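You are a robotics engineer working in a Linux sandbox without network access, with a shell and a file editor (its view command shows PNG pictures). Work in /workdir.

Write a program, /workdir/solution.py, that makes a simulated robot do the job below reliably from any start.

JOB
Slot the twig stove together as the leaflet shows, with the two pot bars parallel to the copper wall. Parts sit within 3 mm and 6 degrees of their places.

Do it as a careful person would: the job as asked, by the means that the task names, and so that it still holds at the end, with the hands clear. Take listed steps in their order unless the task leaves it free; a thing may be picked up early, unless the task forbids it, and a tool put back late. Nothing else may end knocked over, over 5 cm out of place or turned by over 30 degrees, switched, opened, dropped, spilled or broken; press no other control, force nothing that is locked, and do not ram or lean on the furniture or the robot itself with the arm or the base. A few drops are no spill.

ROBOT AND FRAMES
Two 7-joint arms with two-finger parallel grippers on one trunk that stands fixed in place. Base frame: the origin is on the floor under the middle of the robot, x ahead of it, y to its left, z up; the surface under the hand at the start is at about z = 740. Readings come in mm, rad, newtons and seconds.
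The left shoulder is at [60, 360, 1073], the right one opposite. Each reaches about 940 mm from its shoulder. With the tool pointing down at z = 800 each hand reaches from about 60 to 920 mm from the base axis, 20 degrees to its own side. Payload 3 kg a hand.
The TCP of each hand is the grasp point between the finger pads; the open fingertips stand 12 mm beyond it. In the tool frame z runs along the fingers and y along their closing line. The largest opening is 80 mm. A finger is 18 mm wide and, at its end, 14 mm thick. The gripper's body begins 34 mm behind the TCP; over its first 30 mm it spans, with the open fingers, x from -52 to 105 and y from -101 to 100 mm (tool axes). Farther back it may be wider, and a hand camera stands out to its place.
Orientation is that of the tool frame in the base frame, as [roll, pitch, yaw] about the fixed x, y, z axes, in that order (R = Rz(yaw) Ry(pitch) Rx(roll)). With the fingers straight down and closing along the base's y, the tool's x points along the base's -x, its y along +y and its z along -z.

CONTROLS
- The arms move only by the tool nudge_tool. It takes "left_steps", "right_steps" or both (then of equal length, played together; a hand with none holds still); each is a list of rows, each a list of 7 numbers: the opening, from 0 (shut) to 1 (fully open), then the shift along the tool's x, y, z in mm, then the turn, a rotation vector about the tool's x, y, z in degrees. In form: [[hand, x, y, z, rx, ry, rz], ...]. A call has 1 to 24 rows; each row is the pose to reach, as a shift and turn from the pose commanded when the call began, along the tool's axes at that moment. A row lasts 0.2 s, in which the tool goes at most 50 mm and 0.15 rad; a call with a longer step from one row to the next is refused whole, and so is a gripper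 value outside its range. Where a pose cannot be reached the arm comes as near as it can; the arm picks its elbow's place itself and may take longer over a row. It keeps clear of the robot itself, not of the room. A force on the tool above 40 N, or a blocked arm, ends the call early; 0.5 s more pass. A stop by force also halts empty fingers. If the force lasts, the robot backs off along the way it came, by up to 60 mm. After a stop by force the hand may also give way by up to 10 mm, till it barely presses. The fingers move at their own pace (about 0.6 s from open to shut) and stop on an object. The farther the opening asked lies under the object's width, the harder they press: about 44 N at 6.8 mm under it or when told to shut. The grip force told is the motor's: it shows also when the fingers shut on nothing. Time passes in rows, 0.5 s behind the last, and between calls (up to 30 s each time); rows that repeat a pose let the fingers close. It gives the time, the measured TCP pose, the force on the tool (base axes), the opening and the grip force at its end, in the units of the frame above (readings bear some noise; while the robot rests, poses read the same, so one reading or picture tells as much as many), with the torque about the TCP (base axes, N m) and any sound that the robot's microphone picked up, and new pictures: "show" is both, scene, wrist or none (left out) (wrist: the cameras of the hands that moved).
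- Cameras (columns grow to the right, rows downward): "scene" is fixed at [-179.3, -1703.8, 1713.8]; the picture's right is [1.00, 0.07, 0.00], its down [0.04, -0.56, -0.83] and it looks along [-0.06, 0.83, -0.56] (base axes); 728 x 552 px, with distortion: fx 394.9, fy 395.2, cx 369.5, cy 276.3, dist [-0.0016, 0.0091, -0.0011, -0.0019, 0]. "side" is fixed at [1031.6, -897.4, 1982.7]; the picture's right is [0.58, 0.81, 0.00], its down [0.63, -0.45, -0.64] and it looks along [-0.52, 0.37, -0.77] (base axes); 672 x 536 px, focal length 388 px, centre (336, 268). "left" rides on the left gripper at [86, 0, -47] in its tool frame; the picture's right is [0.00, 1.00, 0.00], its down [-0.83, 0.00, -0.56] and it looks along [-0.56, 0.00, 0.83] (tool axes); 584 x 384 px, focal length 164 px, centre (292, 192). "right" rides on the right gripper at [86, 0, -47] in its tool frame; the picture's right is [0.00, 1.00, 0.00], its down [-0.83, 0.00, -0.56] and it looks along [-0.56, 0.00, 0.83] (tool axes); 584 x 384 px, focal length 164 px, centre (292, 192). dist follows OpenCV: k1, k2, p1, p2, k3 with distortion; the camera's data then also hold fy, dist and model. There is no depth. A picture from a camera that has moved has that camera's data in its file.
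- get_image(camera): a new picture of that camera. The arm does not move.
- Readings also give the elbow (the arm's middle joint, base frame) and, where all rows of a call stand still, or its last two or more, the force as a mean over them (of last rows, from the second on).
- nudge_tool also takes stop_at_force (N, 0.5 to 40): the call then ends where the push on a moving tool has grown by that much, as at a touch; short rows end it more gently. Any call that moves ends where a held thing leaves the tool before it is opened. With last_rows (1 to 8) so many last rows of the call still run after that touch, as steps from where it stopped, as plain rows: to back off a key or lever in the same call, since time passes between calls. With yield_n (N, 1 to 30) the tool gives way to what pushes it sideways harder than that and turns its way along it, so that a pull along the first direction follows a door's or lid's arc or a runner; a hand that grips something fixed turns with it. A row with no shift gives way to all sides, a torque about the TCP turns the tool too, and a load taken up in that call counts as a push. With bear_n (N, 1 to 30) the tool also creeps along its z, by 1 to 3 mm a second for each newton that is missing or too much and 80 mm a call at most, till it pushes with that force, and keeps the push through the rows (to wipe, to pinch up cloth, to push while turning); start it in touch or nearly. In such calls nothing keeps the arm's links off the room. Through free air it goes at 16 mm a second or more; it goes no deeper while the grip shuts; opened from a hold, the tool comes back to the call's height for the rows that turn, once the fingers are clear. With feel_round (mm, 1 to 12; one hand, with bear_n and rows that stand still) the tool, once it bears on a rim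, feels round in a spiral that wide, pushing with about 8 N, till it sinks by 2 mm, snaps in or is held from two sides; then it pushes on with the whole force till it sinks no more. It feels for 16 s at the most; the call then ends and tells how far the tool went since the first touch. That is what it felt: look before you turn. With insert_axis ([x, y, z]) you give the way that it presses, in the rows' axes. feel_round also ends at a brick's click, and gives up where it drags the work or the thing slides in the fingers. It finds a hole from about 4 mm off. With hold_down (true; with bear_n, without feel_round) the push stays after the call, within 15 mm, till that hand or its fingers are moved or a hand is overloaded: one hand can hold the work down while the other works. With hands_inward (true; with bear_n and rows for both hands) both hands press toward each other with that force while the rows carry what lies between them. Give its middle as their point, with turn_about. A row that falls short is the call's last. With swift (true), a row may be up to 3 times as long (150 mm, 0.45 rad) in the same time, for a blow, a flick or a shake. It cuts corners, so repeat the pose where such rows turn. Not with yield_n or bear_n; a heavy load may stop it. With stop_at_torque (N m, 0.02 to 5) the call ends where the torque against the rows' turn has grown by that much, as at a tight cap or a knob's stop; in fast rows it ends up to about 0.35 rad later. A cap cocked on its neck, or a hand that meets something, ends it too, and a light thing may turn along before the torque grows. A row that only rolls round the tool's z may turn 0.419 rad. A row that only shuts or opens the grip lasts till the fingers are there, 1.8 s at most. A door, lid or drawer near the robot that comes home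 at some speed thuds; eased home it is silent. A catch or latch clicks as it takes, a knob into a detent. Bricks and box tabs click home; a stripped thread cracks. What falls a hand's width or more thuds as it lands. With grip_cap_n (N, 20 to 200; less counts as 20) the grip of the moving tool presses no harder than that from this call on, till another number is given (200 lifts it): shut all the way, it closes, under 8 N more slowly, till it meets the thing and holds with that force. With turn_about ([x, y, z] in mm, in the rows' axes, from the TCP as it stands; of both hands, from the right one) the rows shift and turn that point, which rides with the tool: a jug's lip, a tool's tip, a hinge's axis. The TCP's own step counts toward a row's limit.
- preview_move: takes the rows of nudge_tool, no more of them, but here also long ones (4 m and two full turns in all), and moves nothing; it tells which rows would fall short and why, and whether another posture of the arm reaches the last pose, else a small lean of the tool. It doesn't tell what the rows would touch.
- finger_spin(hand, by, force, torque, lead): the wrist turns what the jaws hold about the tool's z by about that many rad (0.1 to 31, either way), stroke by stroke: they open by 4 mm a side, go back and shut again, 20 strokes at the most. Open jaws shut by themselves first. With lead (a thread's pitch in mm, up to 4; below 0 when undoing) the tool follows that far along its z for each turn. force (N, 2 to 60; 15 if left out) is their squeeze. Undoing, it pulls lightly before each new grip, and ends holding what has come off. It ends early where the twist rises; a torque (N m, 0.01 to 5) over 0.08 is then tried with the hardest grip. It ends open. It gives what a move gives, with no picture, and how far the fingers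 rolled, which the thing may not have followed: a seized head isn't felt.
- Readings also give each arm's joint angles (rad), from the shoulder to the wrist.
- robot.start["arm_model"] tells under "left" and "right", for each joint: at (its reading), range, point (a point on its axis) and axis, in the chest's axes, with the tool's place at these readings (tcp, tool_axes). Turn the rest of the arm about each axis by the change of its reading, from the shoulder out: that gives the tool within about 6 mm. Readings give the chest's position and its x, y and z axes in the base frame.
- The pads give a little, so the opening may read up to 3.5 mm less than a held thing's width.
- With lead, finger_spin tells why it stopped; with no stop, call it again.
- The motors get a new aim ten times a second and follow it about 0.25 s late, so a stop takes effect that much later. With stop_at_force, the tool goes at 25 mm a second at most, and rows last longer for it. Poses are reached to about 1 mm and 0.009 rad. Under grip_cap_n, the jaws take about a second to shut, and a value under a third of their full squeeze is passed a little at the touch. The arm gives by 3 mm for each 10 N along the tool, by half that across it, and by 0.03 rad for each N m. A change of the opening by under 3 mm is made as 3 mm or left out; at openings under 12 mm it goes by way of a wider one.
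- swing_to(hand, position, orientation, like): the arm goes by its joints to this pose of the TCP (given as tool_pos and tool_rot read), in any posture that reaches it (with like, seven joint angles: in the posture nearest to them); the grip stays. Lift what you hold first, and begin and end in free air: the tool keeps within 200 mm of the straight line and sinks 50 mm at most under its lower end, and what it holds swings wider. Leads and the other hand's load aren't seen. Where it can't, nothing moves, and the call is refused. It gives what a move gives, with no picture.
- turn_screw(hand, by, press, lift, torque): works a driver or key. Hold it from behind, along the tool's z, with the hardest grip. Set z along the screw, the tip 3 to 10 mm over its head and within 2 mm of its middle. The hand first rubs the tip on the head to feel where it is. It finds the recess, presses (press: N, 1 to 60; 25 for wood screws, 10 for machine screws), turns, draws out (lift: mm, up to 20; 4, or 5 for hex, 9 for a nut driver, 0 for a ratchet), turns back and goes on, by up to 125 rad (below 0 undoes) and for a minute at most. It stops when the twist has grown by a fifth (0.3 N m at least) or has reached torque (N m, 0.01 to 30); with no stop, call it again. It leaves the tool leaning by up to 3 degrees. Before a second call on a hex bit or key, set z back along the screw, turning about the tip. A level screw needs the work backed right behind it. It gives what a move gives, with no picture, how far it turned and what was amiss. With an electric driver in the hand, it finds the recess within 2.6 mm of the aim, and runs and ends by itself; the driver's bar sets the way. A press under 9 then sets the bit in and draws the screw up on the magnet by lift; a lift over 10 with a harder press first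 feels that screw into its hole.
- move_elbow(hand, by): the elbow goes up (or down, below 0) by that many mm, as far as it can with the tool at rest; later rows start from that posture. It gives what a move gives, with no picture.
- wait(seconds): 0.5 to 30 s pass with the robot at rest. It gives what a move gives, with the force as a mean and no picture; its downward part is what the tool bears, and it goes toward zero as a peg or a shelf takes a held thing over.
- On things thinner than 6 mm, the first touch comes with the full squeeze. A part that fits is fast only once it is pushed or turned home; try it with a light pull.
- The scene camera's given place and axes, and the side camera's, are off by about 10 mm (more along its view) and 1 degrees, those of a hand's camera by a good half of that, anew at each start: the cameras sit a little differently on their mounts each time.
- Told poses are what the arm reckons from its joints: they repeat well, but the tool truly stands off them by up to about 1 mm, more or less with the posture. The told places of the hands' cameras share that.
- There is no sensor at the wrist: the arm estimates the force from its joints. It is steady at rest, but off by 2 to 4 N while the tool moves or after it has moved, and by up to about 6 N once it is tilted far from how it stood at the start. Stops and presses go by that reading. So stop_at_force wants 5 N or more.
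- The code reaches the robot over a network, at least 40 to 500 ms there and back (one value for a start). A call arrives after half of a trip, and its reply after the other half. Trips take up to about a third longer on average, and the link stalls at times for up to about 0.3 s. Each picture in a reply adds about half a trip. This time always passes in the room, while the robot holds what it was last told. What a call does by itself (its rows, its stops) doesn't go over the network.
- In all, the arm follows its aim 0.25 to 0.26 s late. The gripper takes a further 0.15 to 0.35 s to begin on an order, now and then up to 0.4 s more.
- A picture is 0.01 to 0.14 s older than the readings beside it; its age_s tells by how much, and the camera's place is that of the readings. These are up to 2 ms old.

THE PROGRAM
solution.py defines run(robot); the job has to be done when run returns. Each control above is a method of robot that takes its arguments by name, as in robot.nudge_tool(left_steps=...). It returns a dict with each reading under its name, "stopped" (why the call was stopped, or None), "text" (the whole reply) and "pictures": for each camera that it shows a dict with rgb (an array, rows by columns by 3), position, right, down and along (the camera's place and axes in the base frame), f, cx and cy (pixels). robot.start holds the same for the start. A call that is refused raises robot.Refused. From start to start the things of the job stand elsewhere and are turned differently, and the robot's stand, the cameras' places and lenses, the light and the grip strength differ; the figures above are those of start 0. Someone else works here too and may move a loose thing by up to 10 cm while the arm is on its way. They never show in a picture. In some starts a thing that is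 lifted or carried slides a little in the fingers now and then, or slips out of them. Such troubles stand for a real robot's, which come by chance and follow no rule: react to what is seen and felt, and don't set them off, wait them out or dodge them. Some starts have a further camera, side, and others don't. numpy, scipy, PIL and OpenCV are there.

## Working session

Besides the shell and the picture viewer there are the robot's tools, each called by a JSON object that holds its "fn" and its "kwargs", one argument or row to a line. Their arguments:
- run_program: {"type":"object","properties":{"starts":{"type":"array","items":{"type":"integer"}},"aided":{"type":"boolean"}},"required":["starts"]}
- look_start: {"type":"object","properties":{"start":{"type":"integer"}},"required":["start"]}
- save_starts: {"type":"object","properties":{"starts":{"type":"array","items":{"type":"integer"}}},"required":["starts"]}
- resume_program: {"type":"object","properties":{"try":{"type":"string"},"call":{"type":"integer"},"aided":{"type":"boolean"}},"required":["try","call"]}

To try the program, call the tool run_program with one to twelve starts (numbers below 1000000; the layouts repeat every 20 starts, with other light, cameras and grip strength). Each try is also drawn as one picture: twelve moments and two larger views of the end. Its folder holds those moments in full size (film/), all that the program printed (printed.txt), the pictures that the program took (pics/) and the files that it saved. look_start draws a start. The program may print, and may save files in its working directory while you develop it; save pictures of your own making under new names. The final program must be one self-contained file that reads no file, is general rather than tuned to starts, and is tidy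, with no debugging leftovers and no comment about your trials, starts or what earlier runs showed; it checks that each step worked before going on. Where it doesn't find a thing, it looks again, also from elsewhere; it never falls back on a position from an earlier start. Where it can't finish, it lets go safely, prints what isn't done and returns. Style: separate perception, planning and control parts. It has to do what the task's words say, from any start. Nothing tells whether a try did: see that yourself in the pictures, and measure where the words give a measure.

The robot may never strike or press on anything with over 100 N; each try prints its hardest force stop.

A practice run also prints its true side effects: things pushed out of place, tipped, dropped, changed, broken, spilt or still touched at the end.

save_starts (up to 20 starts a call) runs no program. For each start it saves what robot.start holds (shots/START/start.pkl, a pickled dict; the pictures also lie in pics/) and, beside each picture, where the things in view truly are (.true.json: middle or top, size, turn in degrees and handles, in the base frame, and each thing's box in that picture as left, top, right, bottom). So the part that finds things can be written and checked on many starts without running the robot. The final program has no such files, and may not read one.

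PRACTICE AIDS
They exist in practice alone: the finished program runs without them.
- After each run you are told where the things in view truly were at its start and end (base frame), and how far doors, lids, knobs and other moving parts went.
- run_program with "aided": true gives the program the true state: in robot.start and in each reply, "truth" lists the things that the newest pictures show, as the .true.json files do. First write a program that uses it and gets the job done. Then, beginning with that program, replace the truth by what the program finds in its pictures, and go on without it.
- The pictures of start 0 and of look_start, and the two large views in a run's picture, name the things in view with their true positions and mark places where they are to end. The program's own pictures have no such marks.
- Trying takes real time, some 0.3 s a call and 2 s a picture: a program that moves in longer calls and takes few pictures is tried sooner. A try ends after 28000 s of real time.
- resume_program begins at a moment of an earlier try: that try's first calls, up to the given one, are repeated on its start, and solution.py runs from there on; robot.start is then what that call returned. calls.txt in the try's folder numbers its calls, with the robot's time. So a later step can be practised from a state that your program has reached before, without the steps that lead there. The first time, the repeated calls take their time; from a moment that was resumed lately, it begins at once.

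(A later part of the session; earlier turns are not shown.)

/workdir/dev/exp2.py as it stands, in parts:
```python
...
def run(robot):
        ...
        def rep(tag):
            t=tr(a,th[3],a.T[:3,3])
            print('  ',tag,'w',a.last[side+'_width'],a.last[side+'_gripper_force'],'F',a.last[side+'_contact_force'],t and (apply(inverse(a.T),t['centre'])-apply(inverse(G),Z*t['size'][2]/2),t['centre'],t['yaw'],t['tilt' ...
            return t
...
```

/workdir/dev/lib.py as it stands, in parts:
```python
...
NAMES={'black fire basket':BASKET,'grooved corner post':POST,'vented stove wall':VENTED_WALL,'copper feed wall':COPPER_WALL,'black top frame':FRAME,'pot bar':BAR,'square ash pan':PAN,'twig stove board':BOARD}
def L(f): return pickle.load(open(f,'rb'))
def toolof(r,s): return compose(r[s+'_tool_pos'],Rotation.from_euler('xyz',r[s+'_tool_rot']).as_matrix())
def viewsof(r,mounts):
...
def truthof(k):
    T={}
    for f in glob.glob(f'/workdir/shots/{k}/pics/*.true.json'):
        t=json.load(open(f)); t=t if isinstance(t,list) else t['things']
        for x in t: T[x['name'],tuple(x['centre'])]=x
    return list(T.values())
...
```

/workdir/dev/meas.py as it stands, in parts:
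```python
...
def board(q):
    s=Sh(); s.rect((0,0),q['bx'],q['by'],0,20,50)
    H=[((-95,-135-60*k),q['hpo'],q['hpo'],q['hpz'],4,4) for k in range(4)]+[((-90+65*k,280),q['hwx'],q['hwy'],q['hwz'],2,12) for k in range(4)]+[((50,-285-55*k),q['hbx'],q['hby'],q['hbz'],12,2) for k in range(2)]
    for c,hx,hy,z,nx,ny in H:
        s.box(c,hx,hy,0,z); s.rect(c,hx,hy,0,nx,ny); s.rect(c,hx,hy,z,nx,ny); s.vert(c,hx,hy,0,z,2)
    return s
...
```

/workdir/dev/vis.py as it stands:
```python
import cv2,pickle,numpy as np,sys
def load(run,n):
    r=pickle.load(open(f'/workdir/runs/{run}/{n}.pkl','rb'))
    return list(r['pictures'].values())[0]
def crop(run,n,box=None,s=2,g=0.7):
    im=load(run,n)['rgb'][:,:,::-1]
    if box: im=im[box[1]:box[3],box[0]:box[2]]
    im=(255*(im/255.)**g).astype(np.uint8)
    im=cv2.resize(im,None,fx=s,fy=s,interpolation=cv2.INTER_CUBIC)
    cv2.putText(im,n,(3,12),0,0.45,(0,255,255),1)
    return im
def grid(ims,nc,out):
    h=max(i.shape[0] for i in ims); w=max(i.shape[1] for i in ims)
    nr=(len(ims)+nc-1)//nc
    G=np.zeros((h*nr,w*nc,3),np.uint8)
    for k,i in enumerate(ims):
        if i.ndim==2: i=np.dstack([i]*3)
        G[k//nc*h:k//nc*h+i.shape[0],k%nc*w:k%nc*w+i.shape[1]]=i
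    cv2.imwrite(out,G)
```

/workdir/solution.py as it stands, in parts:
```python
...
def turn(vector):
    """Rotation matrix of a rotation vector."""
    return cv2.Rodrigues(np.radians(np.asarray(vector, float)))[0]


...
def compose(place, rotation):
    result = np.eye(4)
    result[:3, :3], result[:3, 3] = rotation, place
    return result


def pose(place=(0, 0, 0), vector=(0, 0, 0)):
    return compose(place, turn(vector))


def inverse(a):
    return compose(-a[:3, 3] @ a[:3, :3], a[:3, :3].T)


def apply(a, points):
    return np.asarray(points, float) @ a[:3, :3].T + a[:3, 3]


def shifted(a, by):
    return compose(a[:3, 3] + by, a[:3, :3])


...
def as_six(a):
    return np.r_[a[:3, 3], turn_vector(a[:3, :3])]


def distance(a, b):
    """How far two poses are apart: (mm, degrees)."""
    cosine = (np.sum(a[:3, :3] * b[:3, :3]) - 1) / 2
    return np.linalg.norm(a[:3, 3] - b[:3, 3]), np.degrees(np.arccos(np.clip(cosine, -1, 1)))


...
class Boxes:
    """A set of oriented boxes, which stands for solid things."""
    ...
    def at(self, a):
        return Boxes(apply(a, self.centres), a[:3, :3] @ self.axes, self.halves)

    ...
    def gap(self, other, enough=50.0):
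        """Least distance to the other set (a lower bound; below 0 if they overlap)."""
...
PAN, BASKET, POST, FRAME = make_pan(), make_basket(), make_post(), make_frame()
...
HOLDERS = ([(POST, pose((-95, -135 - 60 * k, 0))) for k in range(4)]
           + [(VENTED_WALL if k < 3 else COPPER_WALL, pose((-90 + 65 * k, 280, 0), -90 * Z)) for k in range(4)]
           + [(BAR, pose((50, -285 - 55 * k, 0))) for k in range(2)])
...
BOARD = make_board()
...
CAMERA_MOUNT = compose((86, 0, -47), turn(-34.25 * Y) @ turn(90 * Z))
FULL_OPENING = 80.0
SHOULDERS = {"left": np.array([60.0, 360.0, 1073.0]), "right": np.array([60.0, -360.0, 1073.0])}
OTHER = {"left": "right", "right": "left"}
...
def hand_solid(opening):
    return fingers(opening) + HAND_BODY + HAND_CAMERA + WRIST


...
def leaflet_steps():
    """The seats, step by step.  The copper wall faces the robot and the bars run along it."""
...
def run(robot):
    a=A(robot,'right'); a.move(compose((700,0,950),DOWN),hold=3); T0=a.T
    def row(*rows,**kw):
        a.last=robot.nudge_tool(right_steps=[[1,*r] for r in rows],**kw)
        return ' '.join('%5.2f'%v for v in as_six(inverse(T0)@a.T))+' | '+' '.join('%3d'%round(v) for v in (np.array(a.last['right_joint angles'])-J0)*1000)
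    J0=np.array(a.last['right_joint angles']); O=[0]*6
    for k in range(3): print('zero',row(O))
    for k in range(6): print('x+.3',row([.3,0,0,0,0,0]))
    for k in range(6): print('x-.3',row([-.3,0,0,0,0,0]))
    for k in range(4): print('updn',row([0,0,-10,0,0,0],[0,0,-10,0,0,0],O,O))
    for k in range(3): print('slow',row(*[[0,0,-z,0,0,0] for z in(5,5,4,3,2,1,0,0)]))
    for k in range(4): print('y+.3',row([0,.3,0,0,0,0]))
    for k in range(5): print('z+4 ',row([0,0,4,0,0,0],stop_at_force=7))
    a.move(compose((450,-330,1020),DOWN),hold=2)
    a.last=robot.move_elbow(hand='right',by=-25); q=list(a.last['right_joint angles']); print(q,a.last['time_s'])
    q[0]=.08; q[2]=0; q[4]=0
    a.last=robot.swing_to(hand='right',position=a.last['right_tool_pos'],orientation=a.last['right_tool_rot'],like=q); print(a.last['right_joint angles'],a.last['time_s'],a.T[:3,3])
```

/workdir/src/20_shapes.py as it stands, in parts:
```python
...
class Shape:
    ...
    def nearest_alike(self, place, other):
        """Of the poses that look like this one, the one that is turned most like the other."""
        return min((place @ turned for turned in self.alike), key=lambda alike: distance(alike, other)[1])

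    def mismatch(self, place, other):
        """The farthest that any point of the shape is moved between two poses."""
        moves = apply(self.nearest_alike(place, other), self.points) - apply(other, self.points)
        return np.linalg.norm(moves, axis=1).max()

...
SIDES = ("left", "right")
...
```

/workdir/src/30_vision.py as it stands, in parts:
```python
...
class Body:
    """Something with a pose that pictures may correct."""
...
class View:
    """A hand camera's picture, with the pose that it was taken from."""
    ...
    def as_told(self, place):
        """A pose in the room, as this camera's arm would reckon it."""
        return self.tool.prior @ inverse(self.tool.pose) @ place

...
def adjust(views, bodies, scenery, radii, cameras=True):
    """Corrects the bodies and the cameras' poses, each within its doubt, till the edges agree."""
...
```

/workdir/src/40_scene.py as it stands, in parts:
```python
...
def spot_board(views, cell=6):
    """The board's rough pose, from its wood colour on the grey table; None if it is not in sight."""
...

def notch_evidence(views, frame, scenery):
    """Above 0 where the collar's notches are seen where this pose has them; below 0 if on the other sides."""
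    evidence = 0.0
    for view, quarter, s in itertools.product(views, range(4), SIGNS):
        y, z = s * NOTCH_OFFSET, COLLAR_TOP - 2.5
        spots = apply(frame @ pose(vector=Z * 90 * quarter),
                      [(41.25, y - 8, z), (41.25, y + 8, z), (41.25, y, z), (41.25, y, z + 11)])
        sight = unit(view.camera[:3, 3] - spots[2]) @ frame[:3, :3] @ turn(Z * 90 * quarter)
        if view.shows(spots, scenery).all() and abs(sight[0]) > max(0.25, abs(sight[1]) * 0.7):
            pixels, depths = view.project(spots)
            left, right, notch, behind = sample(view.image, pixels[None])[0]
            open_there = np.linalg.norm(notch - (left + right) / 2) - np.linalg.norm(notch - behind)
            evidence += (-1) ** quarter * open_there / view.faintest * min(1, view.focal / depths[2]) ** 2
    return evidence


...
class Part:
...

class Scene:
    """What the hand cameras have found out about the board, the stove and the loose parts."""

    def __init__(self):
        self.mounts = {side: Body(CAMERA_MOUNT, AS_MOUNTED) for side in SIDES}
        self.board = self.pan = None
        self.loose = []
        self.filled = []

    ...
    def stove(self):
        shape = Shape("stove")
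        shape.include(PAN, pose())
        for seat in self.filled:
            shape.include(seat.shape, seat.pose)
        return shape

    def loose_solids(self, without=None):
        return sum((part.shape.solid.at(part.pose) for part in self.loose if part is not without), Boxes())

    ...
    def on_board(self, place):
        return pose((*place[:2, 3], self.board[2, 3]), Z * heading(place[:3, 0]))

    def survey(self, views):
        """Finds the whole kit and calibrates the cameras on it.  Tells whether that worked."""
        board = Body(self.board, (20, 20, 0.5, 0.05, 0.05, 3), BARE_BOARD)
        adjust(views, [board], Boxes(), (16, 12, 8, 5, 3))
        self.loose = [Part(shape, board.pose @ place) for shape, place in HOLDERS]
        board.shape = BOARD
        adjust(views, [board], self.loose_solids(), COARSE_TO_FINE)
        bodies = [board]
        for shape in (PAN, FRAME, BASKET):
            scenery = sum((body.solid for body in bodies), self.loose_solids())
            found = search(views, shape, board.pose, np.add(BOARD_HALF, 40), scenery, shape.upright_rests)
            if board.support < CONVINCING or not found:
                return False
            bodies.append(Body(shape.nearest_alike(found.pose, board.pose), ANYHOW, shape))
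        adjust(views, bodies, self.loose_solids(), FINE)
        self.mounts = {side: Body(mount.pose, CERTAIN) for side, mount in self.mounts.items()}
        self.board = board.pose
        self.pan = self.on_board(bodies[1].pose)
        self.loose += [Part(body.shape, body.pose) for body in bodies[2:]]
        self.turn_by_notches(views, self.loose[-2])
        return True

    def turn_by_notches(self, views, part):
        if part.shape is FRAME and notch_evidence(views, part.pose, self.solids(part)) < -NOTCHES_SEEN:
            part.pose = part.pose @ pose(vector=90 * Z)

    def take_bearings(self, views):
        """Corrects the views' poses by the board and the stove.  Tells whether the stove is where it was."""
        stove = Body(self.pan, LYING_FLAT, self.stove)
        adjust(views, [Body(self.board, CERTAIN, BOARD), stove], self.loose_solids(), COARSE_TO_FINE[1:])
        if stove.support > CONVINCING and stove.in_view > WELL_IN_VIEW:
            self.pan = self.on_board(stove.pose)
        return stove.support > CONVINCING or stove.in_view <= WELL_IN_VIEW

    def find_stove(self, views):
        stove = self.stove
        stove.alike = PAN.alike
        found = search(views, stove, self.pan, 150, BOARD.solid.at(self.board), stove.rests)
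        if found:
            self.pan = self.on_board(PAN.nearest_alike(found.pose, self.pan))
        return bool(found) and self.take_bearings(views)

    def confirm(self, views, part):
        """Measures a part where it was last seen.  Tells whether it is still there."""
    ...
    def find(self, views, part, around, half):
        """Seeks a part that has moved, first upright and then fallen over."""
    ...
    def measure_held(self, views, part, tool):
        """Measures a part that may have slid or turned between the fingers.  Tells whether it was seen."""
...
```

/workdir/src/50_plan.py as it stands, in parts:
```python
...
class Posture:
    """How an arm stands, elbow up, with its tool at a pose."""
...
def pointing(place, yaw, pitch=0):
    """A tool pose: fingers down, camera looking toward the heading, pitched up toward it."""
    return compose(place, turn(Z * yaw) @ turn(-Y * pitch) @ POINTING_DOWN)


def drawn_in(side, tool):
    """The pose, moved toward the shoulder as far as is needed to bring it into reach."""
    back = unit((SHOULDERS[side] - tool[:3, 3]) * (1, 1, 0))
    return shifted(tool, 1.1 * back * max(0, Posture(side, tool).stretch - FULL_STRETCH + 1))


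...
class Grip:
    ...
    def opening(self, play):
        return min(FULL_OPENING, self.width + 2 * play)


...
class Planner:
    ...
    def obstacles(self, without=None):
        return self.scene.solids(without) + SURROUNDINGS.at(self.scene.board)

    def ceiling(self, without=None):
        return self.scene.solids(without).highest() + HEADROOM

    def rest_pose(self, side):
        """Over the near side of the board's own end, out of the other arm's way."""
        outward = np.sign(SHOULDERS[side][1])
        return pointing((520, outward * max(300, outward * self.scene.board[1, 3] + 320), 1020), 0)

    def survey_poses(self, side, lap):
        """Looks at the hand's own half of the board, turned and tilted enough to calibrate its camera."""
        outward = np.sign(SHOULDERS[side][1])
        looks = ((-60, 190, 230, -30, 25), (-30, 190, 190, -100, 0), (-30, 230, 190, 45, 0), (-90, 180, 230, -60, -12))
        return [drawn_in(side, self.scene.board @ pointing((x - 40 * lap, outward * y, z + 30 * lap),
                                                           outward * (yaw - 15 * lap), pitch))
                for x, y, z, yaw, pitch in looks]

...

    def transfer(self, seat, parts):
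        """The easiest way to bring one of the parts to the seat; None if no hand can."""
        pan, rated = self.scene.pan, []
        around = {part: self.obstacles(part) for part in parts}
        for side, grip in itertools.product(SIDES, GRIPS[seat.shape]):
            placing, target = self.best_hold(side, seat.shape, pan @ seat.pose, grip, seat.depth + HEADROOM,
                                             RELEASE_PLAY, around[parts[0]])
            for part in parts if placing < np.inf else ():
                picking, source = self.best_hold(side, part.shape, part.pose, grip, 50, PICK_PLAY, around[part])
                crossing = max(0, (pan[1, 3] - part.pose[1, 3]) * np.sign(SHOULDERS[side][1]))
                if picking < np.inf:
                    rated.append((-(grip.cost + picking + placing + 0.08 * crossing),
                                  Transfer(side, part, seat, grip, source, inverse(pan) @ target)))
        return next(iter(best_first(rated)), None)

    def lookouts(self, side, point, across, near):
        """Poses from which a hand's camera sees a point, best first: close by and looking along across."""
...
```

```bash
cd /workdir && python - <<'E'
s=open('src/40_scene.py').read()
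a=s.index("        adjust(views, bodies, self.loose_solids(), FINE)"); b=s.index("    def turn_by_notches")
s=s[:a]+'''        adjust(views, bodies, self.loose_solids(), (8,) + COARSE_TO_FINE)
        if any(distance(view.tool.pose, view.tool.prior)[0] > 2.5 for view in views):
            return False
        self.mounts = {side: Body(mount.pose, CERTAIN) for side, mount in self.mounts.items()}
        self.board = board.pose
        self.pan = self.on_board(bodies[1].pose)
        self.loose = [Part(body.shape, body.pose) for body in bodies[2:]] + parts_in_holders(board.pose)
        self.turn_by_notches(views, self.loose[0])
        return True

'''+s[b:]
s=s.replace("self.loose = [Part(shape, board.pose @ place) for shape, place in HOLDERS]","self.loose = parts_in_holders(board.pose)")
s=s.replace('''class Scene:''','''def parts_in_holders(board):
    return [Part(shape, board @ place) for shape, place in HOLDERS]


class Scene:''')
open('src/40_scene.py','w').write(s)
E
cat > src/60_control.py <<'E'
# =============================================================================
# Control
# =============================================================================

FREE_PACE, CARRY_PACE = 40.0, 25.0    # mm a row
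ROWS_PER_CALL = 23


class Setback(Exception):
    """A step did not go as planned; it may be tried again."""


class Arms:
    """Moves the arms along poses in the base frame, and keeps the last readings."""

    def __init__(self, robot):
        self.robot = robot
        self.readings = robot.start
        self.openings = {side: min(FULL_OPENING, self.width(side)) for side in SIDES}

    def tool(self, side):
        rotation = Rotation.from_euler("xyz", self.readings[f"{side}_tool_rot"]).as_matrix()
        return compose(self.readings[f"{side}_tool_pos"], rotation)

    def width(self, side):
        return self.readings[f"{side}_width"]

    def holds(self, side, width):
        return self.openings[side] < width and max(0.6, width - 3.5) < self.width(side) < width + 2.5

    def solid(self, side):
        return Posture(side, self.tool(side)).solid(self.width(side))

    def picture(self, side):
        return self.robot.get_image(camera=side)["pictures"][side]

    def send(self, paths, **options):
        """One call with a row for each pose.  Tells whether it ended at the touch that was asked for."""
        steps = {f"{side}_steps": [[self.openings[side] / FULL_OPENING, *as_six(inverse(self.tool(side)) @ tool).tolist()]
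                                   for tool in path] for side, path in paths.items()}
        self.readings = self.robot.nudge_tool(**steps, **options)
        stopped = self.readings["stopped"]
        if stopped and "as was asked" not in stopped:
            raise Setback(stopped)
        return bool(stopped)

    def follow(self, paths):
        """Moves one hand, or both together, through free air."""
        rows = max(map(len, paths.values()))
        for first in range(0, rows, ROWS_PER_CALL):
            numbers = [*range(first, min(rows, first + ROWS_PER_CALL))]
            piece = {side: [path[min(k, len(path) - 1)] for k in numbers + numbers[-1:]] for side, path in paths.items()}
            self.send(piece)
            for side, path in piece.items():
                if np.any(np.greater(distance(self.tool(side), path[-1]), (9, 1.5))):
                    raise Setback(f"the {side} arm fell short of its aim")

    def step_to(self, side, goal):
        self.follow({side: leg(side, self.tool(side), goal, 15)})

    def feel_to(self, side, goal, force):
        """Moves slowly and stops at a touch.  Tells whether there was one."""
        return self.send({side: leg(side, self.tool(side), goal, 10)}, stop_at_force=force)

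    def set_opening(self, side, opening):
        self.openings[side] = float(opening)
        self.send({side: [self.tool(side)] * 3})

    def raise_elbow(self, side):
        """Brings an elbow that has drifted sideways back up, so that the arm keeps to its own room."""
        for _ in range(3):
            if abs(self.readings[f"{side}_joint angles"][2]) > 0.35:
                self.readings = self.robot.move_elbow(hand=side, by=80)


E
cat > src/70_job.py <<'E'
# =============================================================================
# The job
# =============================================================================

ATTEMPTS = 6
LOOK_HEIGHT = 45.0    # of the open hand over its grip, and
HOVER_HEIGHT = 15.0   # of a carried part over its seat's mouth, when they are measured
TOUCH, PUSH = 7.0, 13.0    # newtons


class Job:
    def __init__(self, robot):
        self.arms = Arms(robot)
        self.scene = Scene()
        self.planner = Planner(self.scene)
        self.seats = [seat for step in leaflet_steps() for seat in step]
        self.carried = None    # the transfer whose part is in the fingers
        self.in_hand = None    # that part's pose in the tool's frame

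    # ---- looking

    def take_views(self):
        hands = sum((hand_solid(self.arms.width(side)).at(self.arms.tool(side)) for side in SIDES), Boxes())
        return [View(self.arms.picture(side), self.arms.tool(side), self.scene.mounts[side], hands) for side in SIDES]

    def look(self):
        """A view from each hand, with its pose corrected by the board and the stove."""
        if self.carried:
            self.carried.part.pose = self.arms.tool(self.carried.side) @ self.in_hand
        views = self.take_views()
        if not self.scene.take_bearings(views) and not self.scene.find_stove(views):
            raise Setback("the stove is not in sight")
        return views

    def survey(self):
        for lap in range(4):
            self.scene.mounts = Scene().mounts
            views = self.take_views()
            self.scene.board = spot_board(views)
            if self.scene.board is None:
                stops = {side: [pointing((480 + 60 * lap, SHOULDERS[side][1] / 2, 1150), 0, 10)] for side in SIDES}
            else:
                stops = {side: self.planner.survey_poses(side, lap) for side in SIDES}
            for goals in zip(*stops.values()):
                self.arms.follow({side: leg(side, self.arms.tool(side), goal, FREE_PACE)
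                                  for side, goal in zip(SIDES, goals)})
                views += self.take_views()
            if self.scene.board is not None and self.scene.survey(views):
                return
        raise Setback("the kit was not found")

    def locate(self, part, views):
        """Measures a loose part, or seeks it, from elsewhere too, if it is not where it was."""
        if self.scene.confirm(views, part) or self.scene.find(views, part, part.pose, 150):
            return
        raise Setback(f"a {part.shape.name} was not found")

    # ---- moving

    def route(self, side, start, goal, transfer=None):
        load, part = hand_solid(FULL_OPENING), transfer and transfer.part
        if transfer:
            load += part.shape.solid.at(inverse(transfer.grip.pose))
        return route(side, start, goal, load, self.planner.ceiling(part), CARRY_PACE if transfer else FREE_PACE)

    @staticmethod
    def passes(side, path, other_arm):
        return all(Posture(side, tool).solid(None).gap(other_arm) > 25 for tool in path)

    def travel(self, side, goal):
        """Takes a hand, with what it carries, to a pose; the other arm makes way if it has to."""
        carried = self.carried if self.carried and self.carried.side == side else None
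        path, other = self.route(side, self.arms.tool(side), goal, carried), OTHER[side]
        if not self.passes(side, path, self.arms.solid(other)):
            self.withdraw(other)
        if not carried:
            self.arms.raise_elbow(side)
        self.arms.follow({side: path})

    def withdraw(self, side):
        self.arms.raise_elbow(side)
        self.arms.follow({side: self.route(side, self.arms.tool(side), self.planner.rest_pose(side))})

    def hover_pose(self, transfer):
        seated = self.scene.pan @ transfer.target @ transfer.grip.pose
        return shifted(seated, Z * (transfer.seat.depth + HOVER_HEIGHT))

    def post_lookout(self, transfer):
        """Puts the free hand where its camera sees the part over its seat from the side."""
        side, other = transfer.side, OTHER[transfer.side]
        hover, here = self.hover_pose(transfer), self.arms.tool(other)
        work = self.route(side, transfer.source @ transfer.grip.pose, hover, transfer)
        work += leg(side, hover, shifted(hover, -Z * (transfer.seat.depth + HOVER_HEIGHT)), 30)
        middle = apply(hover @ inverse(transfer.grip.pose), transfer.part.shape.points.mean(0))
        for lookout in self.planner.lookouts(other, middle, hover[:3, 1], here):
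            path = self.route(other, here, lookout)
            if (self.passes(side, work[::-1], Posture(other, lookout).solid(FULL_OPENING))
                    and self.passes(other, path, self.arms.solid(side))):
                self.arms.openings[other] = FULL_OPENING
                self.travel(other, lookout)
                return

    # ---- one part

    def plan(self, seat, parts):
        transfer = self.planner.transfer(seat, parts)
        if not transfer:
            raise Setback(f"no hand can bring a {seat.shape.name} to its place")
        return transfer

    def reach_for(self, seat):
        """Brings an open hand over a part for the seat.  Gives the transfer and the tool's pose for the grip."""
        transfer = self.plan(seat, [part for part in self.scene.loose if part.shape is seat.shape])
        for _ in range(4):
            side, part = transfer.side, transfer.part
            self.arms.openings[side] = FULL_OPENING
            self.travel(side, shifted(transfer.source @ transfer.grip.pose, Z * LOOK_HEIGHT))
            self.post_lookout(transfer)
            views = self.look()
            self.locate(part, views)
            if part.shape.mismatch(part.pose, transfer.source) < 8:
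                transfer.source = part.pose = part.shape.nearest_alike(part.pose, transfer.source)
                return transfer, views[SIDES.index(side)].as_told(part.pose @ transfer.grip.pose)
            transfer = self.plan(seat, [part])
        raise Setback(f"the {seat.shape.name} does not stay put")

    def pick_up(self, transfer, tool):
        side, grip = transfer.side, transfer.grip
        self.arms.openings[side] = grip.opening(PICK_PLAY)
        self.arms.step_to(side, shifted(tool, Z * (LOOK_HEIGHT - 5)))
        if self.arms.feel_to(side, tool, TOUCH + 2) and distance(self.arms.tool(side), tool)[0] > 2.5:
            raise Setback(f"the fingers met something on their way to the {transfer.part.shape.name}")
        self.arms.set_opening(side, 0)
        if not self.arms.holds(side, grip.width):
            raise Setback(f"the fingers missed the {transfer.part.shape.name}")
        self.carried, self.in_hand = transfer, inverse(grip.pose)
        if self.arms.feel_to(side, shifted(self.arms.tool(side), Z * 18), 20):
            raise Setback(f"the {transfer.part.shape.name} is caught")

    def aim(self, transfer):
        """Measures the held part against the stove.  Gives the tool's pose at which it would be seated."""
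        if not self.arms.holds(transfer.side, transfer.grip.width):
            raise Setback(f"the {transfer.part.shape.name} slipped out")
        views = self.look()
        own = views[SIDES.index(transfer.side)]
        transfer.part.pose = own.tool.pose @ self.in_hand
        if not self.scene.measure_held(views, transfer.part, own.tool.pose):
            raise Setback(f"the {transfer.part.shape.name} is not seen in the fingers")
        self.in_hand = inverse(own.tool.pose) @ transfer.part.pose
        return own.as_told(self.scene.pan @ transfer.target @ inverse(self.in_hand))

    def line_up(self, transfer):
        """Brings the held part just over its seat's mouth.  Each correction also sinks: tiny moves get lost."""
        side, depth = transfer.side, transfer.seat.depth
        for height in (11, 8, 5):
            seated = self.aim(transfer)
            goal = shifted(seated, Z * (depth + height))
            miss = (goal - self.arms.tool(side)) @ self.in_hand[:, 3]
            if np.hypot(*miss[:2]) > 12:
                self.travel(side, goal)
            else:
                self.arms.step_to(side, goal)
            if np.hypot(*miss[:2]) < 1.5 and height < 11:
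                break
        self.arms.step_to(side, shifted(seated, Z * (depth + 2.5)))
        return seated

    def put_in(self, transfer):
        side = transfer.side
        self.travel(side, self.hover_pose(transfer))
        for _ in range(4):
            seated = self.line_up(transfer)
            for force in (TOUCH, TOUCH + 3, PUSH):
                self.arms.feel_to(side, shifted(seated, -Z * 3), force)
                short = self.arms.tool(side)[2, 3] - seated[2, 3]
                if short > transfer.seat.depth - 1.5 or short < 1.2:
                    break
            if short < 1.2 or (short < 12 and self.arms.tool(side)[2, 3] - self.aim(transfer)[2, 3] < 1.2):
                return
            self.arms.feel_to(side, shifted(self.arms.tool(side), Z * (transfer.seat.depth + HOVER_HEIGHT - short)), 20)
        raise Setback(f"the {transfer.part.shape.name} does not go in")

    def release(self):
        side, self.carried = self.carried.side, None
        self.arms.set_opening(side, min(FULL_OPENING, max(13, self.arms.width(side) + 2 * RELEASE_PLAY)))
        self.arms.step_to(side, drawn_in(side, shifted(self.arms.tool(side), Z * LOOK_HEIGHT)))
        self.arms.openings[side] = FULL_OPENING
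        self.arms.step_to(side, drawn_in(side, shifted(self.arms.tool(side), Z * 20)))

    def is_seated(self, part, seat):
        """Looks whether a part sits in its place, and if so counts it to the stove."""
        self.locate(part, self.look())
        place = self.scene.pan @ seat.pose
        off, turned = distance(part.shape.nearest_alike(part.pose, place), place)
        if off < 2.5 and (turned < 4 or part.shape is BASKET and part.pose[2, 2] > 0.997):
            self.scene.loose.remove(part)
            self.scene.filled.append(seat)
        return seat in self.scene.filled

    def fill(self, seat):
        for attempt in range(ATTEMPTS):
            try:
                transfer, tool = self.reach_for(seat)
                self.pick_up(transfer, tool)
                self.put_in(transfer)
                transfer.part.pose = self.scene.pan @ transfer.target
                self.release()
                if self.is_seated(transfer.part, seat):
                    return
                raise Setback(f"the {seat.shape.name} does not sit right")
            except Setback as setback:
                print(f"Setback: {setback}")
                self.recover()
        raise Setback(f"the {seat.shape.name} could not be put in")

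    def recover(self):
        if self.carried:
            side = self.carried.side
            if self.arms.holds(side, self.carried.grip.width):
                raise Setback("still holding")
            self.carried.part.pose = self.carried.source
            self.carried = None
        for side in SIDES:
            self.arms.set_opening(side, max(self.arms.openings[side], min(80, self.arms.width(side) + 12)))

    def assemble(self):
        self.survey()
        for seat in self.seats:
            self.fill(seat)
        for side in SIDES:
            self.withdraw(side)


def run(robot):
    job = Job(robot)
    try:
        job.assemble()
        print("The stove is assembled.")
    except (Setback, robot.Refused) as trouble:
        print(f"Stopped: {trouble}")
E
cat > dev/tail.py <<'E'


# ---------------------------------------------------------------- development tail
import pickle, time, traceback, functools
np.set_printoptions(precision=2, suppress=True, linewidth=220)
_L = {'job': None, 'n': 0, 'f': None}
def _log(*a):
    if _L['f'] is None: _L['f'] = open('log.txt', 'a')
    print('%6.1f' % _L['job'].arms.readings['time_s'], *a, file=_L['f'], flush=True)
def _wrap(owner, name, after=None, before=None):
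    orig = globals()[name] if owner is None else getattr(owner, name)
    @functools.wraps(orig)
    def f(*a, **k):
        pre = before(*a, **k) if before else None
        t = time.process_time()
        try: r = orig(*a, **k)
        except Setback as e:
            if not getattr(e, 'told', 0): e.told = 1; _log('SETBACK in', name, e)
            raise
        t = time.process_time() - t
        if t > 3: _log('   slow', name, round(t, 1))
        if after: after(r, pre, *a, **k)
        return r
    if owner is None: globals()[name] = f
    else: setattr(owner, name, f)
def _state(j):
    s = j.scene
    return dict(mounts={k: m.pose for k, m in s.mounts.items()}, board=s.board, pan=s.pan, loose=[(p.shape.name, p.pose) for p in s.loose],
                filled=[j.seats.index(x) for x in s.filled], openings=dict(j.arms.openings))
_pics = {}
_wrap(Arms, 'picture', lambda r, p, s, side: _pics.__setitem__(side, r))
def _views(r, p, j):
    _L['n'] += 1; pickle.dump(dict(j.arms.readings, pictures=dict(_pics), state=_state(j)), open('v%03d.pkl' % _L['n'], 'wb')); _log('views', _L['n'])
_wrap(Job, 'take_views', _views)
def _adj(r, p, views, bodies, scenery, radii, cameras=True):
    _log('    fit', ' | '.join('%s %.2f/%d %s' % (b.shape.name, b.support, b.in_view, as_six(inverse(b.prior) @ b.pose) if b.doubt[0] > .01 else '') for b in bodies),
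         *(['tools'] + ['%.1f/%.2f' % distance(v.tool.pose, v.tool.prior) for v in views] if cameras else []))
_wrap(None, 'adjust', _adj)
_wrap(None, 'notch_evidence', lambda r, *a: _log('    notch', round(r)))
_wrap(None, 'search', lambda r, p, v, shape, *a: _log('  search', shape.name, r and (round(r.support, 2), as_six(r.pose))))
def _send(r, p, s, paths, **o):
    for side, path in paths.items():
        R = s.readings
        _log('  mv', side[0], len(path), o.get('stop_at_force', ''), 'TOUCH' if r else '', np.array(R[side + '_tool_pos']), 'err', s.tool(side)[:3, 3] - path[-1][:3, 3], '%.1f' % distance(s.tool(side), path[-1])[1],
             'w', R[side + '_width'], 'F', R[side + '_contact_force'], 'j', np.array(R[side + '_joint angles']), 'ey', round(R[side + '_elbow'][1]))
_wrap(Arms, 'send', _send)
_wrap(Arms, 'follow')
_wrap(Arms, 'raise_elbow', lambda r, p, s, side: abs(p) > .35 and _log('  elbow', side, p, s.readings[side + '_joint angles'][2]), lambda s, side: s.readings[side + '_joint angles'][2])
_wrap(Planner, 'transfer', lambda r, p, s, seat, parts: _log('PLAN', seat.shape.name, r and (r.side, r.grip.cost, as_six(r.source))))
_wrap(Job, 'is_seated', lambda r, p, j, part, seat: _log('SEATED', r, seat.shape.name, as_six(inverse(j.scene.pan @ seat.pose) @ part.shape.nearest_alike(part.pose, j.scene.pan @ seat.pose))))
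_wrap(Job, 'survey', lambda r, p, j: _log('SURVEY', as_six(j.scene.board), as_six(j.scene.pan), *[as_six(inverse(CAMERA_MOUNT) @ m.pose) for m in j.scene.mounts.values()]))
for _n in ('reach_for', 'pick_up', 'put_in', 'fill', 'recover', 'post_lookout'): _wrap(Job, _n)
_wrap(Job, '__init__', lambda r, p, j, robot: _L.update(job=j))
E
cat > dev/build.sh <<'E'
#!/bin/bash
cd /workdir; if [ "$1" = final ]; then cat src/[1-8]*.py > solution.py; else cat src/[1-8]*.py dev/tail.py $1 > solution.py; fi; python -c "import solution" && wc -l solution.py; rm -rf __pycache__
E
chmod +x dev/build.sh; dev/build.sh
cat > dev/t_plan.py <<'E'
from lib import *
def tpose(t):
    sh=NAMES[t['name']]; c=np.array(t['centre']); R=turn(Z*(t['yaw']+(90 if sh in(PAN,BOARD) else 0)))
    if sh is BASKET: R=turn(-Y*t['tilt'])
    T=compose(c-R[:,2]*t['size'][2]/2,R)
    if t['tilt']<3 and T[2,3]<752: T[2,3]=749
    return T
def sceneof(k):
    T=truthof(k); S=Scene(); S.board=pose([x for x in T if 'copper' in x['name']][0]['centre']-np.array([105,280,41])); S.pan=shifted(S.board,25*X)
    S.loose=[Part(NAMES[t['name']],tpose(t)) for t in T if NAMES.get(t['name']) in(BASKET,FRAME)]+parts_in_holders(S.board); return S
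if __name__=='__main__':
  for k in map(int,sys.argv[1:]):
    S=sceneof(k); P=Planner(S); t0=time.time(); out=[]
    sv=[[Posture(s,T) for T in P.survey_poses(s,0)] for s in SIDES]
    print(k,S.board[:2,3],'survey',[[round(min(p.strain,999)) for p in x] for x in sv],[round(a.solid(80).gap(b.solid(80),200)) for a,b in zip(*sv)],round(min(p.solid(80).gap(P.obstacles()) for x in sv for p in x)),end=' ')
    for seat in sum(leaflet_steps(),[]):
        t=P.transfer(seat,[p for p in S.loose if p.shape is seat.shape])
        if t: out.append(f"{t.side[0]}{t.grip.cost}"); S.loose.remove(t.part)
        else: out.append('NONE')
        S.filled.append(seat)
    print(*out,round(time.time()-t0))
E
cd dev; export OMP_NUM_THREADS=1 OPENBLAS_NUM_THREADS=1; (python t_plan.py {0..9} > ../tmp/o1 2>&1 & python t_plan.py {10..19} > ../tmp/o2 2>&1; wait; cat ../tmp/o1 ../tmp/o2)
```

```text
1422 solution.py
0 [729.  80.] survey [[14, 0, 0, 0], [17, 0, 0, 0]] [175, 200, 200, 121] 50 l0 l20 l10 r0 r20 l0 l10 l0 l0 r10 r40 r10 3
1 [779.  80.] survey [[9, 0, 0, 0], [11, 0, 0, 0]] [175, 200, 200, 121] 50 l20 l30 l20 r10 r40 NONE l20 l10 NONE r40 NONE r40 4
2 [729. -70.] survey [[17, 0, 0, 0], [14, 0, 0, 0]] [175, 200, 200, 121] 50 l20 r10 r20 r0 r0 r20 l20 l10 l10 r0 r0 r0 3
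3 [729.  30.] survey [[16, 0, 0, 0], [17, 0, 0, 0]] [175, 200, 200, 121] 50 l0 r20 l10 r0 r10 l20 l10 l0 l0 r0 r10 r0 4
4 [579. -70.] survey [[33, 0, 1, 0], [32, 0, 0, 0]] [175, 200, 200, 121] 50 l0 r10 r10 r10 r10 l0 l0 l0 l0 r0 r0 r0 5
5 [629.  80.] survey [[25, 0, 0, 0], [26, 0, 1, 0]] [175, 200, 200, 121] 50 r0 r0 l0 r0 r0 l0 l0 l0 l0 r0 r0 r0 5
6 [629.  30.] survey [[27, 0, 0, 0], [27, 0, 0, 0]] [175, 200, 200, 121] 50 l0 r0 l0 r0 r0 l0 l0 l0 l0 r0 r0 r0 6
7 [679. -20.] survey [[22, 0, 0, 0], [21, 0, 0, 0]] [175, 200, 200, 121] 50 l10 r0 r20 r0 r0 l20 l10 l0 l0 r0 r0 r0 6
8 [629.  80.] survey [[25, 0, 0, 0], [26, 0, 1, 0]] [175, 200, 200, 121] 50 r0 r0 l0 r0 r0 l0 l0 l0 l0 r0 r0 r0 5
9 [679. -70.] survey [[22, 0, 0, 0], [18, 0, 0, 0]] [175, 200, 200, 121] 50 r10 r0 r10 r0 r0 r10 l20 l0 l0 r0 r0 r0 3
10 [679.  30.] survey [[20, 0, 0, 0], [22, 0, 0, 0]] [175, 200, 200, 121] 50 l0 r10 l0 r0 r0 l10 l0 l0 l0 r0 r0 r0 7
11 [729.  30.] survey [[16, 0, 0, 0], [17, 0, 0, 0]] [175, 200, 200, 121] 50 l10 r20 l10 r0 r10 l20 l10 l0 l0 r0 r10 r0 3
12 [729.  80.] survey [[14, 0, 0, 0], [17, 0, 0, 0]] [175, 200, 200, 121] 50 l0 l20 l10 r0 r20 l0 l10 l0 l0 r10 r40 r10 4
13 [629. -20.] survey [[27, 0, 0, 0], [27, 0, 0, 0]] [175, 200, 200, 121] 50 l0 r0 r0 r0 r0 l0 l0 l0 l0 r0 r0 r0 6
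14 [629. 130.] survey [[21, 0, 0, 0], [24, 0, 2, 0]] [175, 200, 200, 121] 44 l0 l0 l0 r0 r0 l0 l0 l0 l0 r0 r0 r0 4
15 [579. 130.] survey [[27, 0, 0, 1], [29, 0, 3, 0]] [175, 200, 200, 121] 30 r10 r0 l0 r0 r10 l0 l0 l0 l0 r0 r0 r0 5
16 [729.  30.] survey [[16, 0, 0, 0], [17, 0, 0, 0]] [175, 200, 200, 121] 50 l10 r20 l10 r0 r10 l20 l10 l0 l0 r0 r10 r0 5
17 [729.  80.] survey [[14, 0, 0, 0], [17, 0, 0, 0]] [175, 200, 200, 121] 50 l20 l20 l10 r0 r20 l0 l10 l0 l0 r10 r40 r10 3
18 [729. -70.] survey [[17, 0, 0, 0], [14, 0, 0, 0]] [175, 200, 200, 121] 50 r0 r10 r20 r0 r0 r20 l20 l10 l10 r0 r0 r0 3
19 [629. -70.] survey [[26, 0, 0, 0], [25, 0, 0, 0]] [175, 200, 200, 121] 50 l0 r0 r0 r0 r0 l10 l0 l0 l0 r0 r0 r0 2
```

```bash
cd /workdir; ls; wc -l src/*.py dev/*.py; cat dev/build.sh; cat dev/tail.py
```

```text
dev
pics
runs
shots
solution.py
src
start0
tmp
   162 src/10_model.py
   282 src/20_shapes.py
   237 src/30_vision.py
   177 src/40_scene.py
   196 src/50_plan.py
    75 src/60_control.py
   240 src/70_job.py
    34 dev/base.py
    20 dev/chk.py
   104 dev/exp1.py
   128 dev/exp2.py
    66 dev/exp3.py
    61 dev/exp4.py
    29 dev/lib.py
   198 dev/meas.py
    33 dev/meas2.py
    11 dev/t1.py
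    20 dev/t_board.py
    21 dev/t_plan.py
    17 dev/t_survey.py
    53 dev/tail.py
    57 dev/tune.py
    19 dev/vis.py
  2240 total
#!/bin/bash
cd /workdir; if [ "$1" = final ]; then cat src/[1-8]*.py > solution.py; else cat src/[1-8]*.py dev/tail.py $1 > solution.py; fi; python -c "import solution" && wc -l solution.py; rm -rf __pycache__


# ---------------------------------------------------------------- development tail
import pickle, time, traceback, functools
np.set_printoptions(precision=2, suppress=True, linewidth=220)
_L = {'job': None, 'n': 0, 'f': None}
def _log(*a):
    if _L['f'] is None: _L['f'] = open('log.txt', 'a')
    print('%6.1f' % _L['job'].arms.readings['time_s'], *a, file=_L['f'], flush=True)
def _wrap(owner, name, after=None, before=None):
    orig = globals()[name] if owner is None else getattr(owner, name)
    @functools.wraps(orig)
    def f(*a, **k):
        pre = before(*a, **k) if before else None
        t = time.process_time()
        try: r = orig(*a, **k)
        except Setback as e:
            if not getattr(e, 'told', 0): e.told = 1; _log('SETBACK in', name, e)
            raise
        t = time.process_time() - t
        if t > 3: _log('   slow', name, round(t, 1))
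        if after: after(r, pre, *a, **k)
        return r
    if owner is None: globals()[name] = f
    else: setattr(owner, name, f)
def _state(j):
    s = j.scene
    return dict(mounts={k: m.pose for k, m in s.mounts.items()}, board=s.board, pan=s.pan, loose=[(p.shape.name, p.pose) for p in s.loose],
                filled=[j.seats.index(x) for x in s.filled], openings=dict(j.arms.openings))
_pics = {}
_wrap(Arms, 'picture', lambda r, p, s, side: _pics.__setitem__(side, r))
def _views(r, p, j):
    _L['n'] += 1; pickle.dump(dict(j.arms.readings, pictures=dict(_pics), state=_state(j)), open('v%03d.pkl' % _L['n'], 'wb')); _log('views', _L['n'])
_wrap(Job, 'take_views', _views)
def _adj(r, p, views, bodies, scenery, radii, cameras=True):
    _log('    fit', ' | '.join('%s %.2f/%d %s' % (b.shape.name, b.support, b.in_view, as_six(inverse(b.prior) @ b.pose) if b.doubt[0] > .01 else '') for b in bodies),
         *(['tools'] + ['%.1f/%.2f' % distance(v.tool.pose, v.tool.prior) for v in views] if cameras else []))
_wrap(None, 'adjust', _adj)
_wrap(None, 'notch_evidence', lambda r, *a: _log('    notch', round(r)))
_wrap(None, 'search', lambda r, p, v, shape, *a: _log('  search', shape.name, r and (round(r.support, 2), as_six(r.pose))))
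def _send(r, p, s, paths, **o):
    for side, path in paths.items():
        R = s.readings
        _log('  mv', side[0], len(path), o.get('stop_at_force', ''), 'TOUCH' if r else '', np.array(R[side + '_tool_pos']), 'err', s.tool(side)[:3, 3] - path[-1][:3, 3], '%.1f' % distance(s.tool(side), path[-1])[1],
             'w', R[side + '_width'], 'F', R[side + '_contact_force'], 'j', np.array(R[side + '_joint angles']), 'ey', round(R[side + '_elbow'][1]))
_wrap(Arms, 'send', _send)
_wrap(Arms, 'follow')
_wrap(Arms, 'raise_elbow', lambda r, p, s, side: abs(p) > .35 and _log('  elbow', side, p, s.readings[side + '_joint angles'][2]), lambda s, side: s.readings[side + '_joint angles'][2])
_wrap(Planner, 'transfer', lambda r, p, s, seat, parts: _log('PLAN', seat.shape.name, r and (r.side, r.grip.cost, as_six(r.source))))
_wrap(Job, 'is_seated', lambda r, p, j, part, seat: _log('SEATED', r, seat.shape.name, as_six(inverse(j.scene.pan @ seat.pose) @ part.shape.nearest_alike(part.pose, j.scene.pan @ seat.pose))))
_wrap(Job, 'survey', lambda r, p, j: _log('SURVEY', as_six(j.scene.board), as_six(j.scene.pan), *[as_six(inverse(CAMERA_MOUNT) @ m.pose) for m in j.scene.mounts.values()]))
for _n in ('reach_for', 'pick_up', 'put_in', 'fill', 'recover', 'post_lookout'): _wrap(Job, _n)
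_wrap(Job, '__init__', lambda r, p, j, robot: _L.update(job=j))
```

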